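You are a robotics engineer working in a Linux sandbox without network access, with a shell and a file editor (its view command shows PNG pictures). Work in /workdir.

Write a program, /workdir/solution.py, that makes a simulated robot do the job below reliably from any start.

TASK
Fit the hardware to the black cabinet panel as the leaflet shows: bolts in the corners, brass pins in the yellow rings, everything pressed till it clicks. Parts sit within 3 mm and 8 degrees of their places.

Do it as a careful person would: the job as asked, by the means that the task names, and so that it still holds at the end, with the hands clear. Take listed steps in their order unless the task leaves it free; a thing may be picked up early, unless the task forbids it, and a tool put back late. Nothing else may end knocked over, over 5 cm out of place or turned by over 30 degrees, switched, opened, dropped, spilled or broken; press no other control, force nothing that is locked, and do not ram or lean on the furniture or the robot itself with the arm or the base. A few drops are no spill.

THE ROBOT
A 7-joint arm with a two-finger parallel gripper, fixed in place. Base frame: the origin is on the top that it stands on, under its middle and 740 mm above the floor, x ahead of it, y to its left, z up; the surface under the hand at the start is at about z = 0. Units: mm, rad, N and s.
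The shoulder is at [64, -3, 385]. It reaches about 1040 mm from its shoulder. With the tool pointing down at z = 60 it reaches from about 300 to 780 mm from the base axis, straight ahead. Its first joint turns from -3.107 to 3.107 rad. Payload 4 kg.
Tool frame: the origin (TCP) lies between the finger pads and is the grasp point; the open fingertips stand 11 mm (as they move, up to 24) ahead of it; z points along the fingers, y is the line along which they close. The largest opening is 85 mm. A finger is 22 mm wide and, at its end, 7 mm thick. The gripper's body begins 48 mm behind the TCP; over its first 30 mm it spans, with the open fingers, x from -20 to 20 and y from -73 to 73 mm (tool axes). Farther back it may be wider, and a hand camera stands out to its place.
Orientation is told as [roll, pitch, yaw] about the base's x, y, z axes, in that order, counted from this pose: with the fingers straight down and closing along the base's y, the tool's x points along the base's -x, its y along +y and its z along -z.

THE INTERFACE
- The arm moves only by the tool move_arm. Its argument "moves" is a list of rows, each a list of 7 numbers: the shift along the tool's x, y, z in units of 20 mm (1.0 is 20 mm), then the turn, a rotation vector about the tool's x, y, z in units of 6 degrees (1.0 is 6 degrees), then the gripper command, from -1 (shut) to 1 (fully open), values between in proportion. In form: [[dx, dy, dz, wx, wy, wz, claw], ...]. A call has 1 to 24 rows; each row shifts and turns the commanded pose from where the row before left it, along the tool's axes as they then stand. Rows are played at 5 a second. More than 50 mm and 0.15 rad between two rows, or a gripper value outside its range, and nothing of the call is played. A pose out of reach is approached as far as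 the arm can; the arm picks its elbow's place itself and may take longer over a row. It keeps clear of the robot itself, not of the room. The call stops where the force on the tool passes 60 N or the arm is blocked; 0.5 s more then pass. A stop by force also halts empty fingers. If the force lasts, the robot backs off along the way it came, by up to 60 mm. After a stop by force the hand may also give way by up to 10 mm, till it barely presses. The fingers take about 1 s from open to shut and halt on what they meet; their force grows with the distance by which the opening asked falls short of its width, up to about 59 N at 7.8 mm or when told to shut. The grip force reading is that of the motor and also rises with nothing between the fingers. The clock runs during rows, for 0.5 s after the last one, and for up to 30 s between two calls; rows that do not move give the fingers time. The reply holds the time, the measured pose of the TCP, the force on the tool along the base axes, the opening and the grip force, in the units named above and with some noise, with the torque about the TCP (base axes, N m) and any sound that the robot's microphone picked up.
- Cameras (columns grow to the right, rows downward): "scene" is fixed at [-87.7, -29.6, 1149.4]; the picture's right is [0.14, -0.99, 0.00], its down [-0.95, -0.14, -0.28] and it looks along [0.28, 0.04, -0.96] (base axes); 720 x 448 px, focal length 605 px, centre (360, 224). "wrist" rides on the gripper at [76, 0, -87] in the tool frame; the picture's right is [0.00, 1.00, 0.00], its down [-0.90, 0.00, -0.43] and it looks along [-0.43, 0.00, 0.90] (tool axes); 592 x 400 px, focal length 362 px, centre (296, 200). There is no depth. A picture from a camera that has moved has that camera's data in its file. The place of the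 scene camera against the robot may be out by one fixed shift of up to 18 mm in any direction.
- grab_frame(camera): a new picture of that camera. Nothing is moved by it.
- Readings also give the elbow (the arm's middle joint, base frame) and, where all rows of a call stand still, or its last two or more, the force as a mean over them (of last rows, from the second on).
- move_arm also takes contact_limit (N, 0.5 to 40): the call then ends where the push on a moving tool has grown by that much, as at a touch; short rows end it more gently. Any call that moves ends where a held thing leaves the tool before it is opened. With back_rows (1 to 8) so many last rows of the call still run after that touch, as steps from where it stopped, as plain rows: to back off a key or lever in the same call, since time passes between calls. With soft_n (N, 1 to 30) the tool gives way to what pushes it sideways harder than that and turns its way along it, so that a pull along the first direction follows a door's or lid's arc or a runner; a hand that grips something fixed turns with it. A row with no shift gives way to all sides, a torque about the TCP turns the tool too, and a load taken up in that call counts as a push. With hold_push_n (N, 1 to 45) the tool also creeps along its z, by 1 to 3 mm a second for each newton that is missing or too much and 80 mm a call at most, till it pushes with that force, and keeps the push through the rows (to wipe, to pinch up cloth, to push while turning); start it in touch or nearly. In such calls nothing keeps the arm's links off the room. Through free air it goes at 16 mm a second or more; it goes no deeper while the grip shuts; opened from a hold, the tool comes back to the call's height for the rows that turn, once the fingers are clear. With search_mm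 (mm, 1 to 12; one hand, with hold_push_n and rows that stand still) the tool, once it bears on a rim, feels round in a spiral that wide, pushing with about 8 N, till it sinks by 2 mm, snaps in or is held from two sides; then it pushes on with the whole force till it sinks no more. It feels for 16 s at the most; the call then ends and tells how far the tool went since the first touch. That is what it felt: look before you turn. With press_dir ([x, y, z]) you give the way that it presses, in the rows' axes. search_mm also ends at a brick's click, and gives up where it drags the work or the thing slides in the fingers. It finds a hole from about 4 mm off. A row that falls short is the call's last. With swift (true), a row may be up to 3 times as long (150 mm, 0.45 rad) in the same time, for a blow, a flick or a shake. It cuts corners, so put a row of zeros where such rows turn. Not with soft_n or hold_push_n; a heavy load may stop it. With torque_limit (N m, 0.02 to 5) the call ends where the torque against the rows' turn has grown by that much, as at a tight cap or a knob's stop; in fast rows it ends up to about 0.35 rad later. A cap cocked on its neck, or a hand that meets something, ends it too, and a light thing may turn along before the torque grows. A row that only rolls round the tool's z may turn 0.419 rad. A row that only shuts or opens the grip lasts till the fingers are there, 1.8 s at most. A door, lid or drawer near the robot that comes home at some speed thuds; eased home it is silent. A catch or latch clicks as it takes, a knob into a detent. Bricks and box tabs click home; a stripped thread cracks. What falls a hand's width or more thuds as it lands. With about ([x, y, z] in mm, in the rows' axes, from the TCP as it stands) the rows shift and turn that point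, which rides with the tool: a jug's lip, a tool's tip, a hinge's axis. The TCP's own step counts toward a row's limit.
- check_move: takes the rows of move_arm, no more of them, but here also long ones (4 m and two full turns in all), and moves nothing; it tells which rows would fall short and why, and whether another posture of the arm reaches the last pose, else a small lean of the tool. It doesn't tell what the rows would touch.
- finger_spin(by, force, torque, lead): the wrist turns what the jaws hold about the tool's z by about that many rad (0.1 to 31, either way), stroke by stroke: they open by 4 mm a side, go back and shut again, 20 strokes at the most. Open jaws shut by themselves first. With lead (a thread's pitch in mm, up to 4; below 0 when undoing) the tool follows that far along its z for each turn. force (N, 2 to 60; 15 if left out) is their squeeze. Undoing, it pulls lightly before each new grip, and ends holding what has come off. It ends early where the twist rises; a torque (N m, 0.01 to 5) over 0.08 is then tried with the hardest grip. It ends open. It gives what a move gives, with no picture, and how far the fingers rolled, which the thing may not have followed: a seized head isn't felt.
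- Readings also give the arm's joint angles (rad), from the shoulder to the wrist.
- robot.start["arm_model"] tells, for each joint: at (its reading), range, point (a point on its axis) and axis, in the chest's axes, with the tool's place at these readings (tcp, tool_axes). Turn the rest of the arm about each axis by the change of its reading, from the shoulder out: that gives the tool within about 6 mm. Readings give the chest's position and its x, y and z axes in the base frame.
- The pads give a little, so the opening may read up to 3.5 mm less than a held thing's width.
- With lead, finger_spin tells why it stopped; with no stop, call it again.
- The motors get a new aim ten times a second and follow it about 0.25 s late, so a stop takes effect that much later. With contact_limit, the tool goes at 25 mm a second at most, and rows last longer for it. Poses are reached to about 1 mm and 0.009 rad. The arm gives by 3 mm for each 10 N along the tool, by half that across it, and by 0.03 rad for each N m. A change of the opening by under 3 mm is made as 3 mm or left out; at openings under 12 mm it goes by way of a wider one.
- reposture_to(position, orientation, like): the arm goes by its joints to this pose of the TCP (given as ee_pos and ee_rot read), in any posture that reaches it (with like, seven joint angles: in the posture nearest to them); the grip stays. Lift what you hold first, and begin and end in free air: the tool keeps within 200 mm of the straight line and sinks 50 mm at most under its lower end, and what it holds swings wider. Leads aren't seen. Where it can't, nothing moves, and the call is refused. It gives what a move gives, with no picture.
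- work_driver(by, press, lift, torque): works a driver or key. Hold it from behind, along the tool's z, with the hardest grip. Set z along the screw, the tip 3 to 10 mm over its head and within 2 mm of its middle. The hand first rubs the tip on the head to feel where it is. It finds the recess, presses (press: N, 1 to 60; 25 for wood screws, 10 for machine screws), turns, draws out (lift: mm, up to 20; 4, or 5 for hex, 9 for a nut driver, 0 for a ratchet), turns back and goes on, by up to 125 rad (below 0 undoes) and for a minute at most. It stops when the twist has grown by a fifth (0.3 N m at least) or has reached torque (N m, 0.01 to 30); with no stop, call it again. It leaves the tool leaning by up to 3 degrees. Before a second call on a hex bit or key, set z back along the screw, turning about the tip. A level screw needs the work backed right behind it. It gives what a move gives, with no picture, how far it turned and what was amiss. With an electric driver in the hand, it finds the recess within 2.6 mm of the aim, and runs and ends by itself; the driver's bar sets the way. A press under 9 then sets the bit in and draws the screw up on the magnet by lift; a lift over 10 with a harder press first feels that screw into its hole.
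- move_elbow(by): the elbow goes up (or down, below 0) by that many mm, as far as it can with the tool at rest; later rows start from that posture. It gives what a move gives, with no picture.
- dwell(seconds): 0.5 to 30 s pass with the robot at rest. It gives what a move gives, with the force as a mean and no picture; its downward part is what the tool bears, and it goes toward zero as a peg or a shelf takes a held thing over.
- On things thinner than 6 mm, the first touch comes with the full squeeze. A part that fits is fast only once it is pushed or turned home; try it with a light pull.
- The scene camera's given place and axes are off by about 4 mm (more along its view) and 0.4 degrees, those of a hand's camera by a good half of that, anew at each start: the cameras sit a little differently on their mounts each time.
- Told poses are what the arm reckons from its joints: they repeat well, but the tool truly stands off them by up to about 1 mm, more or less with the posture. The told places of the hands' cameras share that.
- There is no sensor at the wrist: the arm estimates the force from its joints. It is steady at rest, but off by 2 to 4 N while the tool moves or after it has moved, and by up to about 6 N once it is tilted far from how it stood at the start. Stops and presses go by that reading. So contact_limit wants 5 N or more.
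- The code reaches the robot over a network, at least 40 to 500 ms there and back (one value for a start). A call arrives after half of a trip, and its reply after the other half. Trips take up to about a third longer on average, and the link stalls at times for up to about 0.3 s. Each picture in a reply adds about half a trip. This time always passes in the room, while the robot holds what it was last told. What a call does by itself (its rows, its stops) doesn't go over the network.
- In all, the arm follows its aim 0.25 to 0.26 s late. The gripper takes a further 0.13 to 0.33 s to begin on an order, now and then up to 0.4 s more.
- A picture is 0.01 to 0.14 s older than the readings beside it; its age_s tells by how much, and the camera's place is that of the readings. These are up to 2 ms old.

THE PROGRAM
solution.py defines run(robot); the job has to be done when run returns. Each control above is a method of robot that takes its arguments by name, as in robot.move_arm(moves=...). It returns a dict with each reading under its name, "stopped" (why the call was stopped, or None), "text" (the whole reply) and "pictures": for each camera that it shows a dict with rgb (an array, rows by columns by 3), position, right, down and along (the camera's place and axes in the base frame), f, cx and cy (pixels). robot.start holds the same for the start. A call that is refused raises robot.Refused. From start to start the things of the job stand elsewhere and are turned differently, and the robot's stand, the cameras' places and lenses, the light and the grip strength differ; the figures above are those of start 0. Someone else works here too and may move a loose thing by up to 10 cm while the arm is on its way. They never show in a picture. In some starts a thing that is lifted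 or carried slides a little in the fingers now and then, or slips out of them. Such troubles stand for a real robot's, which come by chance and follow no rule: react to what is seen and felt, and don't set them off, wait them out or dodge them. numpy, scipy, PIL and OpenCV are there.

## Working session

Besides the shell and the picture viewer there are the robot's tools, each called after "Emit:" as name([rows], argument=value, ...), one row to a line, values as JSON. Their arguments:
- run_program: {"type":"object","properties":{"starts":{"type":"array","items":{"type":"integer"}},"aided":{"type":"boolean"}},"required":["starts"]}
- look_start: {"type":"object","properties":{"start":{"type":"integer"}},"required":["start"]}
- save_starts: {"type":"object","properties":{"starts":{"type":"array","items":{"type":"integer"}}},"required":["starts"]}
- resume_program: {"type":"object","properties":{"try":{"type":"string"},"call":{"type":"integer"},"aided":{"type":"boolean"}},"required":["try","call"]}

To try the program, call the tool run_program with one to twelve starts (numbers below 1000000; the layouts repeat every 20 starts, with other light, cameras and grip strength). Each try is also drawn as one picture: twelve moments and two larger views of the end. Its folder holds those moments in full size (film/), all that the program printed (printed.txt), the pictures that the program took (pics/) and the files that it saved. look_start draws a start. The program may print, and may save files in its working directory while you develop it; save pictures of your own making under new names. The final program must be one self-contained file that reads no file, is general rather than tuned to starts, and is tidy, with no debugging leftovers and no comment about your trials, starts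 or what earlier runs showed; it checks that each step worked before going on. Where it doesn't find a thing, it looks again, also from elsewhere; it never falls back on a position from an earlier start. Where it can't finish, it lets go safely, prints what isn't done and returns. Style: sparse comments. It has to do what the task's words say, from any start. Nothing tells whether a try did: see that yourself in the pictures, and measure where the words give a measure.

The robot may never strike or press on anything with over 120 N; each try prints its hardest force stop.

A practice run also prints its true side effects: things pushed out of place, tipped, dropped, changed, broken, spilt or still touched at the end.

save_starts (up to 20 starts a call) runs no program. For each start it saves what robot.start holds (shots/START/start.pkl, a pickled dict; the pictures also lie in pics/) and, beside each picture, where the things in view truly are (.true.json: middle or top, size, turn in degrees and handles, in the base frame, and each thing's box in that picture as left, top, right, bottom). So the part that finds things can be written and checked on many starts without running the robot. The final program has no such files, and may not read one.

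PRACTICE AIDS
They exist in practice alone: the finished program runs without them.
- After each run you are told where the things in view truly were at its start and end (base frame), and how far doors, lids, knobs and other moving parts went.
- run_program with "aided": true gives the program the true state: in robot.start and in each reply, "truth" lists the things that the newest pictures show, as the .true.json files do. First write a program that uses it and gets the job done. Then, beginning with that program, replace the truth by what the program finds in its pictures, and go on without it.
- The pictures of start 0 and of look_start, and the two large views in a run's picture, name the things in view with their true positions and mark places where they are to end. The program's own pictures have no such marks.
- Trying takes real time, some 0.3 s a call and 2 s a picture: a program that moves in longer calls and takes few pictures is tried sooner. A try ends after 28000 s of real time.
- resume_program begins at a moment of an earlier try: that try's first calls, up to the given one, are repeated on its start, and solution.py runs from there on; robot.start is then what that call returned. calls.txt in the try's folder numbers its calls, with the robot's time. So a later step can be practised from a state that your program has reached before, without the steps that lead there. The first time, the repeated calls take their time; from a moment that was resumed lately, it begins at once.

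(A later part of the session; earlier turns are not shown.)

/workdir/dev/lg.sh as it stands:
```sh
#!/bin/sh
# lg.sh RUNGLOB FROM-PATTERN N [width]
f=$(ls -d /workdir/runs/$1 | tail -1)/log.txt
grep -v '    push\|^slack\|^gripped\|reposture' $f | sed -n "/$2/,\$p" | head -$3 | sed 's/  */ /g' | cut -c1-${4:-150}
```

```bash
cd /workdir; dev/lg.sh 024_start282 '===== hanger cover' 60 170; echo; dev/lg.sh 024_start288 '===== dowel' 8 250; dev/lg.sh 024_start288 '===== pin \[ 0.0 66' 24 170
```

```text
===== hanger cover [135.0 66.0] 1569.5 cpu 78
locate hanger cover [-280.1 75.0 25.5] 0.74 -> True [-280.0 75.4 25.7] 0.72 tilt 1 views 161 162
plan hanger cover [-280.0 75.4 25.7] 1.4 inf
pick hanger cover w 42/51 lean 1 cost 1.1 seen 0.74 of 0.72 moved [ 0.0 -0.1 -0.1] 0.3 deg c163
 ! 1585.7 [-126.5 127.9 114.0] [-1.0 1.0 -2.0] ['stopped in row 6: the held thing left the tool; the commanded pose is now the measured one']
TROUBLE the part has shifted in the fingers
found [('hanger cover', [-252, 107, 47], 0.3)]
locate hanger cover [-251.8 106.8 47.0] 0.30 -> False [-251.8 106.8 47.0] 0.30 tilt 50 views 168 169
found [('hanger cover', [-242, 108, 41], 0.21)]
locate hanger cover [-242.0 107.6 40.8] 0.21 -> False [-242.0 107.6 40.8] 0.21 tilt 94 views 170 171
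found []
found [('hanger cover', [136, 66, 52], 0.48)]
locate hanger cover [135.9 65.7 51.5] 0.48 -> True [135.0 68.5 51.6] 0.40 tilt 6 views 190 191
missing []
locate hanger cover [135.0 68.5 51.6] 0.40 -> False [135.0 68.5 51.6] 0.40 tilt 6 views 192 193
TROUBLE the part is not where it was
found [('hanger cover', [-41, 82, 43], 0.39)]
locate hanger cover [-41.0 82.5 43.2] 0.39 -> False [-41.0 82.5 43.2] 0.39 tilt 177 views 198 199
found [('hanger cover', [-33, 122, 59], 0.36)]
locate hanger cover [-32.7 121.9 59.5] 0.36 -> False [-32.7 121.9 59.5] 0.36 tilt 88 views 200 201
found [('hanger cover', [-8, 122, 57], 0.31)]
locate hanger cover [ -7.8 121.8 56.5] 0.31 -> False [ -7.8 121.8 56.5] 0.31 tilt 92 views 202 203
found [('hanger cover', [0, 121, 70], 0.31)]
locate hanger cover [ -0.2 121.1 69.7] 0.31 -> False [ -0.2 121.1 69.7] 0.31 tilt 91 views 222 223
found [('hanger cover', [-267, 136, 26], 0.27)]
locate hanger cover [-267.2 135.9 25.6] 0.27 -> False [-267.2 135.9 25.6] 0.27 tilt 10 views 224 225
found [('hanger cover', [13, 90, 43], 0.22)]
locate hanger cover [12.6 90.1 43.0] 0.22 -> False [12.6 90.1 43.0] 0.22 tilt 0 views 226 227
found [('hanger cover', [-588, -137, 31], 0.36)]
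locate hanger cover [-587.7 -137.3 30.9] 0.36 -> False [-587.7 -137.3 30.9] 0.36 tilt 80 views 262 263
found [('hanger cover', [-611, -90, 8], 0.33)]
locate hanger cover [-611.3 -89.9 8.0] 0.33 -> False [-611.3 -89.9 8.0] 0.33 tilt 0 views 264 265
found [('hanger cover', [-611, -34, 12], 0.32)]
locate hanger cover [-610.9 -33.8 12.2] 0.32 -> False [-610.9 -33.8 12.2] 0.32 tilt 7 views 266 267
missing ['hanger cover']
===== check 2079.7 cpu 208
stands dowel 0.68 [-0.3 0.0 0.9] tilt 0.9 truth [ 0.7 0.5 -0.0] tilt 0 yaw 238 c268
stands dowel 0.69 [0.0 0.5 3.5] tilt 0.8 truth [ 0.7 0.5 -0.0] tilt 0 yaw 224 c269
stands dowel 0.63 [-0.1 0.0 1.3] tilt 0.1 truth [ 0.7 0.2 -0.0] tilt 0 yaw 267 c272
stands dowel 0.67 [-0.4 0.2 1.3] tilt 0.4 truth [ 0.7 0.2 -0.0] tilt 180 yaw 47 c271
stands bolt 0.57 [-0.1 0.3 -0.1] tilt 0.8 truth [0.7 0.5 0.7] tilt 0 yaw 178 c268
stands bolt 0.57 [ 0.2 -0.5 -0.4] tilt 0.9 truth [0.8 0.5 0.7] tilt 0 yaw 163 c269
stands bolt 0.60 [-0.1 0.1 0.3] tilt 0.6 truth [ 0.7 0.2 -0.3] tilt 0 yaw 211 c272
stands bolt 0.62 [-0.6 0.3 3.1] tilt 1.1 truth [ 0.8 0.2 -0.3] tilt 0 yaw -45 c271
stands pin 0.57 [-0.0 0.6 2.3] tilt 0.6 truth [0.7 0.3 0.5] tilt 0 yaw 224 c273
stands pin 0.59 [ 0.0 -0.5 2.4] tilt 0.8 truth [0.8 0.3 0.5] tilt 0 yaw 29 c270
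stands clip 0.67 [-0.2 0.0 -0.0] tilt 1.4 truth [0.8 0.4 0.4] tilt 0 yaw 180 c269
stands clip 0.66 [ 0.1 -0.0 0.2] tilt 0.7 truth [0.8 0.3 0.4] tilt 0 yaw 0 c270
stands hinge cover 0.75 [-1.9 -0.4 2.5] tilt 4.5 truth [0.7 0.4 0.6] tilt 0 yaw 0 c268
stands hinge cover 0.76 [-0.6 -0.4 1.2] tilt 2.3 truth [0.7 0.2 0.6] tilt 0 yaw 0 c272
stands hanger 0.75 [ 0.1 -0.9 5.4] tilt 3.7 truth [ 0.8 0.8 -0.3] tilt 0 yaw 0 c271
===== hanger cover [135.0 66.0] 2094.6 cpu 209
found [('hanger cover', [-273, 115, 32], 0.52)]
missing []
locate hanger cover [-272.7 115.4 31.9] 0.52 -> False [-272.7 115.4 31.9] 0.52 tilt 17 views 292 293
TROUBLE the part is not where it was
found [('hanger cover', [-97, 128, 68], 0.23)]
locate hanger cover [-97.5 128.3 67.8] 0.23 -> False [-97.5 128.3 67.8] 0.23 tilt 102 views 298 299
found []
found [('hanger cover', [-268, 135, 26], 0.28)]

===== dowel [-189.0 -40.0] 37.6 cpu 2
found [('bolt', [-260, -85, 39], 0.45), ('bolt', [-350, -85, 39], 0.44), ('bolt', [-305, -85, 39], 0.44), ('pin', [-420, -101, 20], 0.39), ('pin', [-383, 41, 38], 0.26)]
locate dowel [-428.7 -69.1 18.9] 0.51 -> True [-428.8 -69.1 18.9] 0.55 tilt 90 views 24 25
locate dowel [-325.0 128.2 18.9] 0.50 -> True [-325.3 127.6 18.9] 0.49 tilt 90 views 26 27
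locate pin [-420.3 -101.3 19.7] 0.39 -> True [-420.4 -101.0 19.8] 0.53 tilt 95 views 28 29
locate pin [-382.9 40.9 37.6] 0.26 -> False [-382.9 40.9 37.6] 0.26 tilt 144 views 30 31
found []
found [('pin', [-609, -377, 6], 0.27)]
===== pin [ 0.0 66.0] 885.3 cpu 68
found []
found [('pin', [-379, 45, 38], 0.56)]
missing []
locate pin [-378.6 45.4 38.2] 0.56 -> False [-378.6 45.4 38.2] 0.56 tilt 11 views 171 172
TROUBLE the part is not where it was
found []
found []
found [('pin', [-601, 303, 11], 0.27)]
locate pin [-600.6 303.2 10.8] 0.27 -> False [-600.6 303.2 10.8] 0.27 tilt 119 views 229 230
found [('pin', [-379, 45, 38], 0.25)]
locate pin [-378.8 44.8 37.6] 0.25 -> False [-378.8 44.8 37.6] 0.25 tilt 163 views 231 232
found [('pin', [-608, -371, 5], 0.22)]
locate pin [-607.6 -371.3 4.7] 0.22 -> False [-607.6 -371.3 4.7] 0.22 tilt 94 views 233 234
missing ['pin']
===== clip [-110.0 98.0] 1317.9 cpu 120
plan clip [-318.0 11.5 22.1] inf 2.7
plan clip [-250.4 13.7 22.1] inf 5.7
locate clip [-318.0 11.5 22.1] 0.74 -> True [-341.7 42.5 22.1] 0.67 tilt 90 views 235 238
plan clip [-341.7 42.5 22.1] inf 3.2
pick clip w 28/33 lean 60 cost 5.2 seen 0.67 of 0.67 moved [-0.1 0.4 -0.0] 0.5 deg c239
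inhand 0.33>0.56 [-1.6 0.1 0.8] [ 0.0 -1.2 0.0] truth [ 0.5 0.8 -0.0] tilt 0 yaw -29 c240
locate clip [ -0.5 -14.1 45.2] 0.67 -> True [ 0.7 -12.9 45.6] 0.76 tilt 0 views 241 242
plan clip [ 0.7 -12.9 45.6] 1.3 inf
```

```bash
cd /workdir; dev/lg.sh 024_start289 '===== pin \[ 0.0 66' 24 170;  dev/lg.sh 024_start289 '===== hinge cover' 44 170 | grep -v '^plan\|^poke\|^entered'
```

```text
===== pin [ 0.0 66.0] 911.9 cpu 58
locate pin [ 27.1 -144.1 19.8] 0.55 -> True [ 27.2 -143.8 19.9] 0.58 tilt 94 views 101 102
plan pin [ 27.2 -143.8 19.9] inf inf
TROUBLE there is no way to take the part
locate pin [ 27.2 -143.8 19.9] 0.58 -> True [ 26.9 -143.7 20.0] 0.60 tilt 95 views 103 104
plan pin [ 26.9 -143.7 20.0] inf inf
TROUBLE there is no way to take the part
locate pin [ 26.9 -143.7 20.0] 0.60 -> True [ 26.9 -143.8 19.9] 0.65 tilt 95 views 105 106
plan pin [ 26.9 -143.8 19.9] inf inf
TROUBLE there is no way to take the part
locate pin [ 26.9 -143.8 19.9] 0.65 -> True [ 26.8 -143.9 19.8] 0.66 tilt 95 views 107 108
plan pin [ 26.8 -143.9 19.8] inf inf
TROUBLE there is no way to take the part
locate pin [ 26.8 -143.9 19.8] 0.66 -> True [ 26.9 -143.7 19.9] 0.59 tilt 95 views 109 110
plan pin [ 26.9 -143.7 19.9] inf inf
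TROUBLE there is no way to take the part
locate pin [ 26.9 -143.7 19.9] 0.59 -> True [ 26.8 -143.9 19.8] 0.70 tilt 95 views 111 112
plan pin [ 26.8 -143.9 19.8] inf inf
TROUBLE there is no way to take the part
locate pin [ 26.8 -143.9 19.8] 0.70 -> True [ 27.0 -143.8 19.8] 0.65 tilt 95 views 113 114
plan pin [ 27.0 -143.8 19.8] inf inf
TROUBLE there is no way to take the part
found []
found [('pin', [27, -144, 20], 0.63)]
===== hinge cover [-122.0 -93.0] 2088.5 cpu 134
 ! 2109.0 [441.2 -26.8 90.6] [ 0.0 1.0 -2.0] ['out of reach, approached as far as the arm can: row 10 (row 10: joint 5, 7 at its end (1 is at the shoulder); short by 2.0 
locate hinge cover [380.5 92.8 31.8] 0.64 -> True [380.1 93.0 32.2] 0.68 tilt 2 views 258 259
pick hinge cover w 17/26 lean -2 cost 1.5 seen 0.69 of 0.68 moved [-0.1 -0.1 -0.2] 0.1 deg c260
inhand 0.63>0.75 [0.3 0.1 0.9] [ 0.0 1.2 -0.1] truth [-0.2 -0.0 0.2] tilt 1 yaw 180 c261
 ! 2165.5 [-122.6 -92.7 78.7] [-2.0 -8.0 22.0] ['heard: snap']
stands hinge cover 0.71 [-0.4 0.9 1.7] tilt 0.4 truth [-0.6 -0.1 0.6] tilt 0 yaw 180 c262
===== hinge cover [122.0 -93.0] 2168.7 cpu 135
 refused it found no way there; nothing moved
locate hinge cover [280.3 92.8 31.9] 0.52 -> True [280.2 93.0 31.8] 0.68 tilt 2 views 263 264
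pick hinge cover w 34/43 lean -2 cost 1.5 seen 0.72 of 0.68 moved [-0.3 -0.1 0.0] 0.7 deg c265
 ! 2221.7 [-0.4 19.7 91.5] [-1.0 1.0 -2.0] ['stopped in row 10: the held thing left the tool; the commanded pose is now the measured one']
TROUBLE the part has slipped out
found [('hinge cover', [-121, -93, 62], 0.64)]
missing []
locate hinge cover [-120.8 -93.1 62.2] 0.64 -> False [-120.8 -93.1 62.2] 0.64 tilt 1 views 270 271
TROUBLE the part is not where it was
found [('hinge cover', [29, 43, 39], 0.89)]
missing []
locate hinge cover [29.5 42.8 38.5] 0.89 -> True [29.4 42.9 38.4] 0.87 tilt 2 views 276 277
pick hinge cover w 17/26 lean -21 cost 2.3 seen 0.77 of 0.87 moved [ 0.0 -0.3 0.1] 0.2 deg c278
inhand 0.57>0.73 [ 0.9 -0.1 0.3] [-0.0 1.7 -0.0] truth [ 0.7 -0.7 -0.3] tilt 2 yaw 0 c279
 ! 2281.1 [121.6 -88.4 79.9] [-0.0 1.0 11.0] ['heard: snap']
stands hinge cover 0.75 [-0.7 0.4 1.1] tilt 0.5 truth [-0.6 -0.0 0.6] tilt 0 yaw 0 c280
===== hanger [135.0 66.0] 2284.7 cpu 139
locate hanger [-434.1 158.2 18.1] 0.71 -> True [-433.7 157.7 18.4] 0.75 tilt 90 views 281 282
pick hanger w 52/61 lean 15 cost 3.2 seen 0.73 of 0.75 moved [-0.3 -0.3 0.4] 0.1 deg c283
 refused it found no way there; nothing moved
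inhand 0.45>0.69 [-2.6 -0.1 2.6] [0.0 1.8 0.3] truth [-1.2 -0.0 -0.7] tilt 33 yaw 0 c284
locate hanger [ -0.2 -15.4 47.8] 0.75 -> True [ -1.1 -14.9 46.8] 0.77 tilt 35 views 285 286
pick hanger w 52/61 lean -35 cost 1.7 seen 0.74 of 0.77 moved [-0.2 -0.4 0.7] 1.1 deg c287
inhand 0.58>0.77 [ 0.0 0.5 -0.2] [ 0.0 -0.8 0.1] truth [ 0.0 -0.5 -1.1] tilt 1 yaw 0 c288
```

```bash
cd /workdir; ls; wc -l src/*.py
```

```text
dev
mk.sh
pics
runs
shots
solution.py
src
src_v1
src_v2
src_v3
start0
    89 src/a_head.py
    63 src/b_kin.py
    67 src/c_solid.py
    91 src/d_view.py
   127 src/e_panel.py
   149 src/f_shape.py
   139 src/g_kinds.py
   220 src/h_arm.py
   346 src/i_find.py
   190 src/j_bench.py
   277 src/k_grasp.py
   266 src/l_work.py
   163 src/m_job.py
  2187 total
```

```bash
cd /workdir; cat src/a_head.py src/b_kin.py src/c_solid.py src/d_view.py
```

```text
"""Fits the cabinet hardware to the panel in the leaflet's order."""
import contextlib
import itertools

import cv2
import numpy as np
from scipy import ndimage
from scipy.optimize import least_squares
from scipy.spatial import ConvexHull, cKDTree
from scipy.spatial.transform import Rotation

DEG = np.pi / 180
EX, EY, EZ = np.eye(3)
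DOWN = np.diag([-1.0, 1.0, -1.0])


class Trouble(Exception):
    """A step did not work out."""


# ---------------------------------------------------------------- geometry

def unit(v):
    v = np.asarray(v, float)
    return v / np.linalg.norm(v, axis=-1, keepdims=True)


def turn(w):
    return cv2.Rodrigues(np.asarray(w, float))[0]


def turn_of(R):
    return Rotation.from_matrix(R).as_rotvec()


def wrap(a):
    return (a + np.pi) % (2 * np.pi) - np.pi


def pose(p=(0, 0, 0), R=None):
    T = np.eye(4)
    T[:3, 3] = p
    if R is not None:
        T[:3, :3] = R
    return T


def flat(x, y, z, yaw=0.0):
    return pose((x, y, z), turn(EZ * yaw))


def inv(T):
    return pose(-T[:3, :3].T @ T[:3, 3], T[:3, :3].T)


def carry(T, points):
    return np.asarray(points, float) @ T[:3, :3].T + T[:3, 3]


def shifted(T, d):
    return pose(T[:3, 3] + d, T[:3, :3])


def nudged(T, step):
    """T shifted by step[:3] and turned about its own origin by step[3:]."""
    return pose(T[:3, 3] + step[:3], turn(step[3:]) @ T[:3, :3])


def apart(A, B):
    return np.linalg.norm(A[:3, 3] - B[:3, 3]), np.linalg.norm(turn_of(A[:3, :3].T @ B[:3, :3]))


def between(A, B, t):
    w = turn_of(A[:3, :3].T @ B[:3, :3])
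    return pose(A[:3, 3] * (1 - t) + B[:3, 3] * t, A[:3, :3] @ turn(w * t))


def heading(v):
    return np.arctan2(v[1], v[0])


def cheapest(options, count):
    return sorted((option for option in options if np.isfinite(option[0])), key=lambda option: option[0])[:count]


def tool_axes(yaw, lean=0.0):
    """Fingers down, camera on the side opposite to yaw; a positive lean raises the camera."""
    return turn(EZ * yaw) @ turn(EY * lean) @ DOWN


# ---------------------------------------------------------------- the arm

class Kinematics:
    """Joint angles of the arm with its elbow up, good to a few degrees."""

    def __init__(self, start):
        model = start["arm_model"]
        chest = np.array(start["chest position"], float)
        self.frame = np.eye(4)
        self.at = np.array(model["at"])
        self.points = np.array(model["point"]) + chest
        self.axes = unit(model["axis"])
        axes = Rotation.from_matrix(np.array(model["tool_axes"]).T).as_matrix()
        self.tool = pose(np.array(model["tcp"]) + chest, axes)
        self.zero, points, self.zero_axes = self.chain(np.zeros(7))
        self.shoulder = np.array([points[0][0], points[0][1], points[1][2]])
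        self.upper = points[3][2] - points[1][2]
        self.fore = points[5][2] - points[3][2]
        self.hand = self.zero[2, 3] - points[5][2]
        self.signs = np.sign(self.zero_axes[np.arange(7), [2, 1, 2, 1, 2, 1, 2]])

    def chain(self, q):
        T, points, axes = np.eye(4), [], []
        for point, axis, angle in zip(self.points, self.axes, q - self.at):
            points.append(carry(T, point))
            axes.append(T[:3, :3] @ axis)
            R = turn(axis * angle)
            T = T @ pose(point - R @ point, R)
        return T @ self.tool, np.array(points), np.array(axes)

    def forward(self, q):
        return inv(self.frame) @ self.chain(q)[0]

    def solve(self, T):
        """The joint angles for a tool pose, or None if it is out of reach."""
        T = self.frame @ T
        w = T[:3, 3] - self.hand * T[:3, 2] - self.shoulder
        c = (w @ w - self.upper ** 2 - self.fore ** 2) / (2 * self.upper * self.fore)
        if not np.cos(2.48) < c < np.cos(0.25) or np.hypot(w[0], w[1]) < 120:
            return None
        elbow = np.arccos(c)
        lift = np.arctan2(np.hypot(w[0], w[1]), w[2]) - np.arctan2(
            self.fore * np.sin(elbow), self.upper + self.fore * c)
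        W = (turn(EZ * heading(w)) @ turn(EY * (lift + elbow))).T @ T[:3, :3] @ self.zero[:3, :3].T
        twist, bend = np.arctan2(W[1, 2], W[0, 2]), np.arccos(np.clip(W[2, 2], -1, 1))
        roll = np.arctan2(W[1, 0] - W[0, 1], W[0, 0] + W[1, 1])
        if abs(twist) > (2.1 if bend > 0.35 else np.pi / 2):
            twist, bend = wrap(twist + np.pi), -bend
        twist *= min(1.0, abs(bend) / 0.15)
        return np.array([heading(w), lift, 0, elbow, twist, bend, wrap(roll - twist)]) * self.signs

    def strain(self, T):
        """0 for an easy pose, rising toward the joints' ends, infinite past them."""
        q = self.solve(T)
        if q is None:
            return np.inf
        q = np.abs(q)
        room = np.array([2.9 - q[0], 2.48 - q[3], q[3] - 0.25, 1.97 - q[5], 2.9 - q[6]])
        if room.min() < 0:
            return np.inf
        return float(np.sum(np.clip(1 - room / [0.3, 0.08, 0.4, 0.25, 0.4], 0, 1) ** 2) + 0.1 * q[4] ** 2)


# ---------------------------------------------------------------- clearance

def block(x0, x1, y0, y1, z0, z1):
    """A box as its frame; the last row holds its half sizes."""
    B = pose(((x0 + x1) / 2, (y0 + y1) / 2, (z0 + z1) / 2))
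    B[3, :3] = abs(x1 - x0) / 2, abs(y1 - y0) / 2, abs(z1 - z0) / 2
    return B


def placed(T, boxes):
    boxes = np.array(boxes, float).reshape(-1, 4, 4)
    boxes[:, :3] = T[:3, :3] @ boxes[:, :3]
    boxes[:, :3, 3] += T[:3, 3]
    return boxes


def nearby(boxes, point, reach):
    outside = np.abs(np.einsum("bi,bij->bj", point - boxes[:, :3, 3], boxes[:, :3, :3])) - boxes[:, 3, :3]
    return boxes[np.linalg.norm(np.maximum(outside, 0), axis=1) < reach]


def clearances(A, B, shifts, cap):
    """The least gap between two sets of boxes for each shift of the first; below 0 they overlap."""
    d = B[None, :, :3, 3] - A[:, None, :3, 3]
    outside = np.abs(np.einsum("abi,bij->abj", d, B[:, :3, :3])) - B[None, :, 3, :3]
    rough = np.linalg.norm(np.maximum(outside, 0), axis=2) - np.linalg.norm(A[:, 3, :3], axis=1)[:, None]
    i, j = np.nonzero(rough < cap + np.linalg.norm(shifts, axis=1).max())
    if not len(i):
        return np.full(len(shifts), float(cap))
    a, b = A[i, :3, :3].transpose(0, 2, 1), B[j, :3, :3].transpose(0, 2, 1)
    axes = np.concatenate([a, b, np.cross(a[:, :, None], b[:, None]).reshape(-1, 9, 3)], axis=1)
    length = np.linalg.norm(axes, axis=2, keepdims=True)
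    axes = np.where(length > 0.05, axes / np.maximum(length, 0.05), a[:, :1])
    sizes = np.abs(axes @ A[i, :3, :3]) @ A[i, 3, :3, None] + np.abs(axes @ B[j, :3, :3]) @ B[j, 3, :3, None]
    gaps = np.abs(axes @ d[i, j, :, None] - axes @ shifts.T) - sizes
    return np.minimum(gaps.max(axis=1).min(axis=0), cap)


def clearance(A, B, cap=30.0):
    return float(clearances(A, B, np.zeros((1, 3)), cap)[0])


CAMERA = pose((75.6, 0, -87.45), turn(EY * -25.47 * DEG) @ turn(EZ * 90 * DEG))


def tip_reach(gap):
    return float(np.interp(gap, [0, 8, 18, 28, 42, 60, 85], [24.0, 24.3, 24.3, 23.6, 22.0, 18.7, 11.0]))


def finger_boxes(gap):
    tip, y = tip_reach(gap), gap / 2
    return np.array([block(-w, w, s * y, s * (y + t), tip - back, tip - front) for s in (1, -1)
                     for w, t, front, back in ((11, 7, 0, 19), (9, 12.5, 5, 19), (12, 14, 19, 38))])


def body_boxes(gap):
    tip, y = tip_reach(gap), gap / 2
    return np.array([block(-19, 19, s * max(y - 10, 0), s * (y + 30), -48, tip - 38) for s in (1, -1)] + [
        block(-20, 20, -73, 73, -78, -48), block(-38, 38, -50, 50, -145, -78), block(-47, 47, -47, 47, -355, -145),
        block(20, 70, -15, 15, -140, -95), block(40, 90, -46, 46, -200, -140),
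        placed(CAMERA, block(-22, 22, -22, 22, -26, 2))[0]])


ROBOT_STAND = np.array([block(-90, 127, -134, 224, 68, 102), block(-90, 90, -90, 90, 0, 70),
                        block(-122, 122, -45, 45, 0, 70), block(-45, 45, -122, 122, 0, 70),
                        block(5, 115, -55, 55, 100, 440), block(-85, 5, 125, 215, 100, 1200)])


# ---------------------------------------------------------------- pictures

CORNERS = np.array(list(itertools.product((-1.0, 1.0), repeat=3)))


def corners_of(boxes):
    return (CORNERS * boxes[:, None, 3, :3]) @ boxes[:, :3, :3].transpose(0, 2, 1) + boxes[:, None, :3, 3]


def sample(image, uv):
    """Bilinear values of an image at any array of pixel places."""
    uv = np.asarray(uv, np.float32)
    rows = uv.reshape(-1, uv.shape[-2], 2)
    parts = [cv2.remap(image, rows[i:i + 30000], None, cv2.INTER_LINEAR, borderMode=cv2.BORDER_REPLICATE)
             for i in range(0, len(rows), 30000)]
    return np.concatenate(parts).reshape(uv.shape[:-1] + image.shape[2:])


class View:
    """A wrist picture with the camera's pose and the pixels that the fingers leave free."""

    def __init__(self, picture, gap):
        self.rgb = np.asarray(picture["rgb"], np.uint8)
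        axes = np.array([picture["right"], picture["down"], picture["along"]], float).T
        self.told = pose(picture["position"], Rotation.from_matrix(axes).as_matrix())
        self.f = float(picture["f"])
        self.centre = np.array([picture["cx"], picture["cy"]]) - 0.5
        self.gap = gap
        self.soft = cv2.GaussianBlur(self.rgb.astype(np.float32), (0, 0), 0.6)
        light = self.soft.mean(axis=2)
        red, green, blue = cv2.split(cv2.GaussianBlur(self.soft, (0, 0), 0.55))
        tones = np.dstack([light, 1.5 * (red - green), 1.5 * (green - blue)])
        dx, dy = (cv2.Scharr(tones, -1, *order) / 32 for order in ((1, 0), (0, 1)))
        xx, xy, yy = (dx * dx).sum(axis=2), (dx * dy).sum(axis=2), (dy * dy).sum(axis=2)
        noise = 2.0 * float(np.sqrt(np.percentile((xx + yy)[::3, ::3], 40))) + 0.025 * cv2.GaussianBlur(light, (0, 0), 3)
        # The squared slope of the picture, as a vector at twice the slope's angle.
        self.slopes = np.dstack([xx - yy, 2 * xy]) / (noise[..., None] + 1e-3) ** 2
        self.settle(np.eye(4), np.eye(4))

    def settle(self, frame, mount):
        """Takes the camera's pose into the given frame, corrected for how it sits on its mount."""
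        self.C = CAMERA @ mount
        free = np.full(self.rgb.shape[:2], 255, np.uint8)
        tip, y = tip_reach(self.gap), self.gap / 2 + 0.7
        links = [block(-w, w, s * y, s * (y + thick), tip - back, tip - front) for s in (1, -1)
                 for w, thick, front, back in ((11, 7.5, 2, 42), (8, 15, 5, 42), (15, 31, 42, 70))]
        for box in corners_of(np.array(links)):
            self.paint(free, box, 0)
        free = cv2.erode(free, np.ones((7, 7) if self.gap > 70 else (3, 1), np.uint8))
        self.free = np.pad(free[3:-3, 3:-3], 3) > 0
        self.C = inv(frame) @ self.told @ mount
        self.furniture = None
        return self

    def ignore(self, boxes):
        """Leaves out the pixels that show these boxes."""
        free = self.free.astype(np.uint8)
        for box in corners_of(boxes):
            ahead = (box - self.eye) @ self.C[:3, 2] - 10
            cuts = [(box[i] * ahead[j] - box[j] * ahead[i]) / (ahead[j] - ahead[i])
                    for i in range(8) for j in range(8) if ahead[i] > 0 > ahead[j]]
            if ahead.max() > 0:
                self.paint(free, np.array([*box[ahead > 0], *cuts]), 0)
        self.free = free > 0
        return self

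    @property
    def eye(self):
        return self.C[:3, 3]

    def project(self, points):
        p = (np.asarray(points, float) - self.C[:3, 3]) @ self.C[:3, :3]
        return p[..., :2] * (self.f / np.maximum(p[..., 2:], 5.0)) + self.centre

    def on_level(self, uv, z):
        """Where the rays through these pixels meet the level z."""
        d = (np.asarray(uv, float) - self.centre) / self.f @ self.C[:3, :2].T + self.C[:3, 2]
        return self.eye + d * ((z - self.eye[2]) / np.minimum(d[..., 2:], -1e-3))

    def shows(self, uv):
        u, v = np.moveaxis(np.clip(np.round(uv), 0, np.array(self.free.shape[::-1]) - 1).astype(int), -1, 0)
        return self.free[v, u]

    def sees(self, points):
        return self.shows(self.project(points))

    def paint(self, image, points, value):
        uv = np.clip(self.project(points), -5000, 5000)
        cv2.fillConvexPoly(image, cv2.convexHull(np.round(uv * 8).astype(np.int32)), value, shift=3)
```

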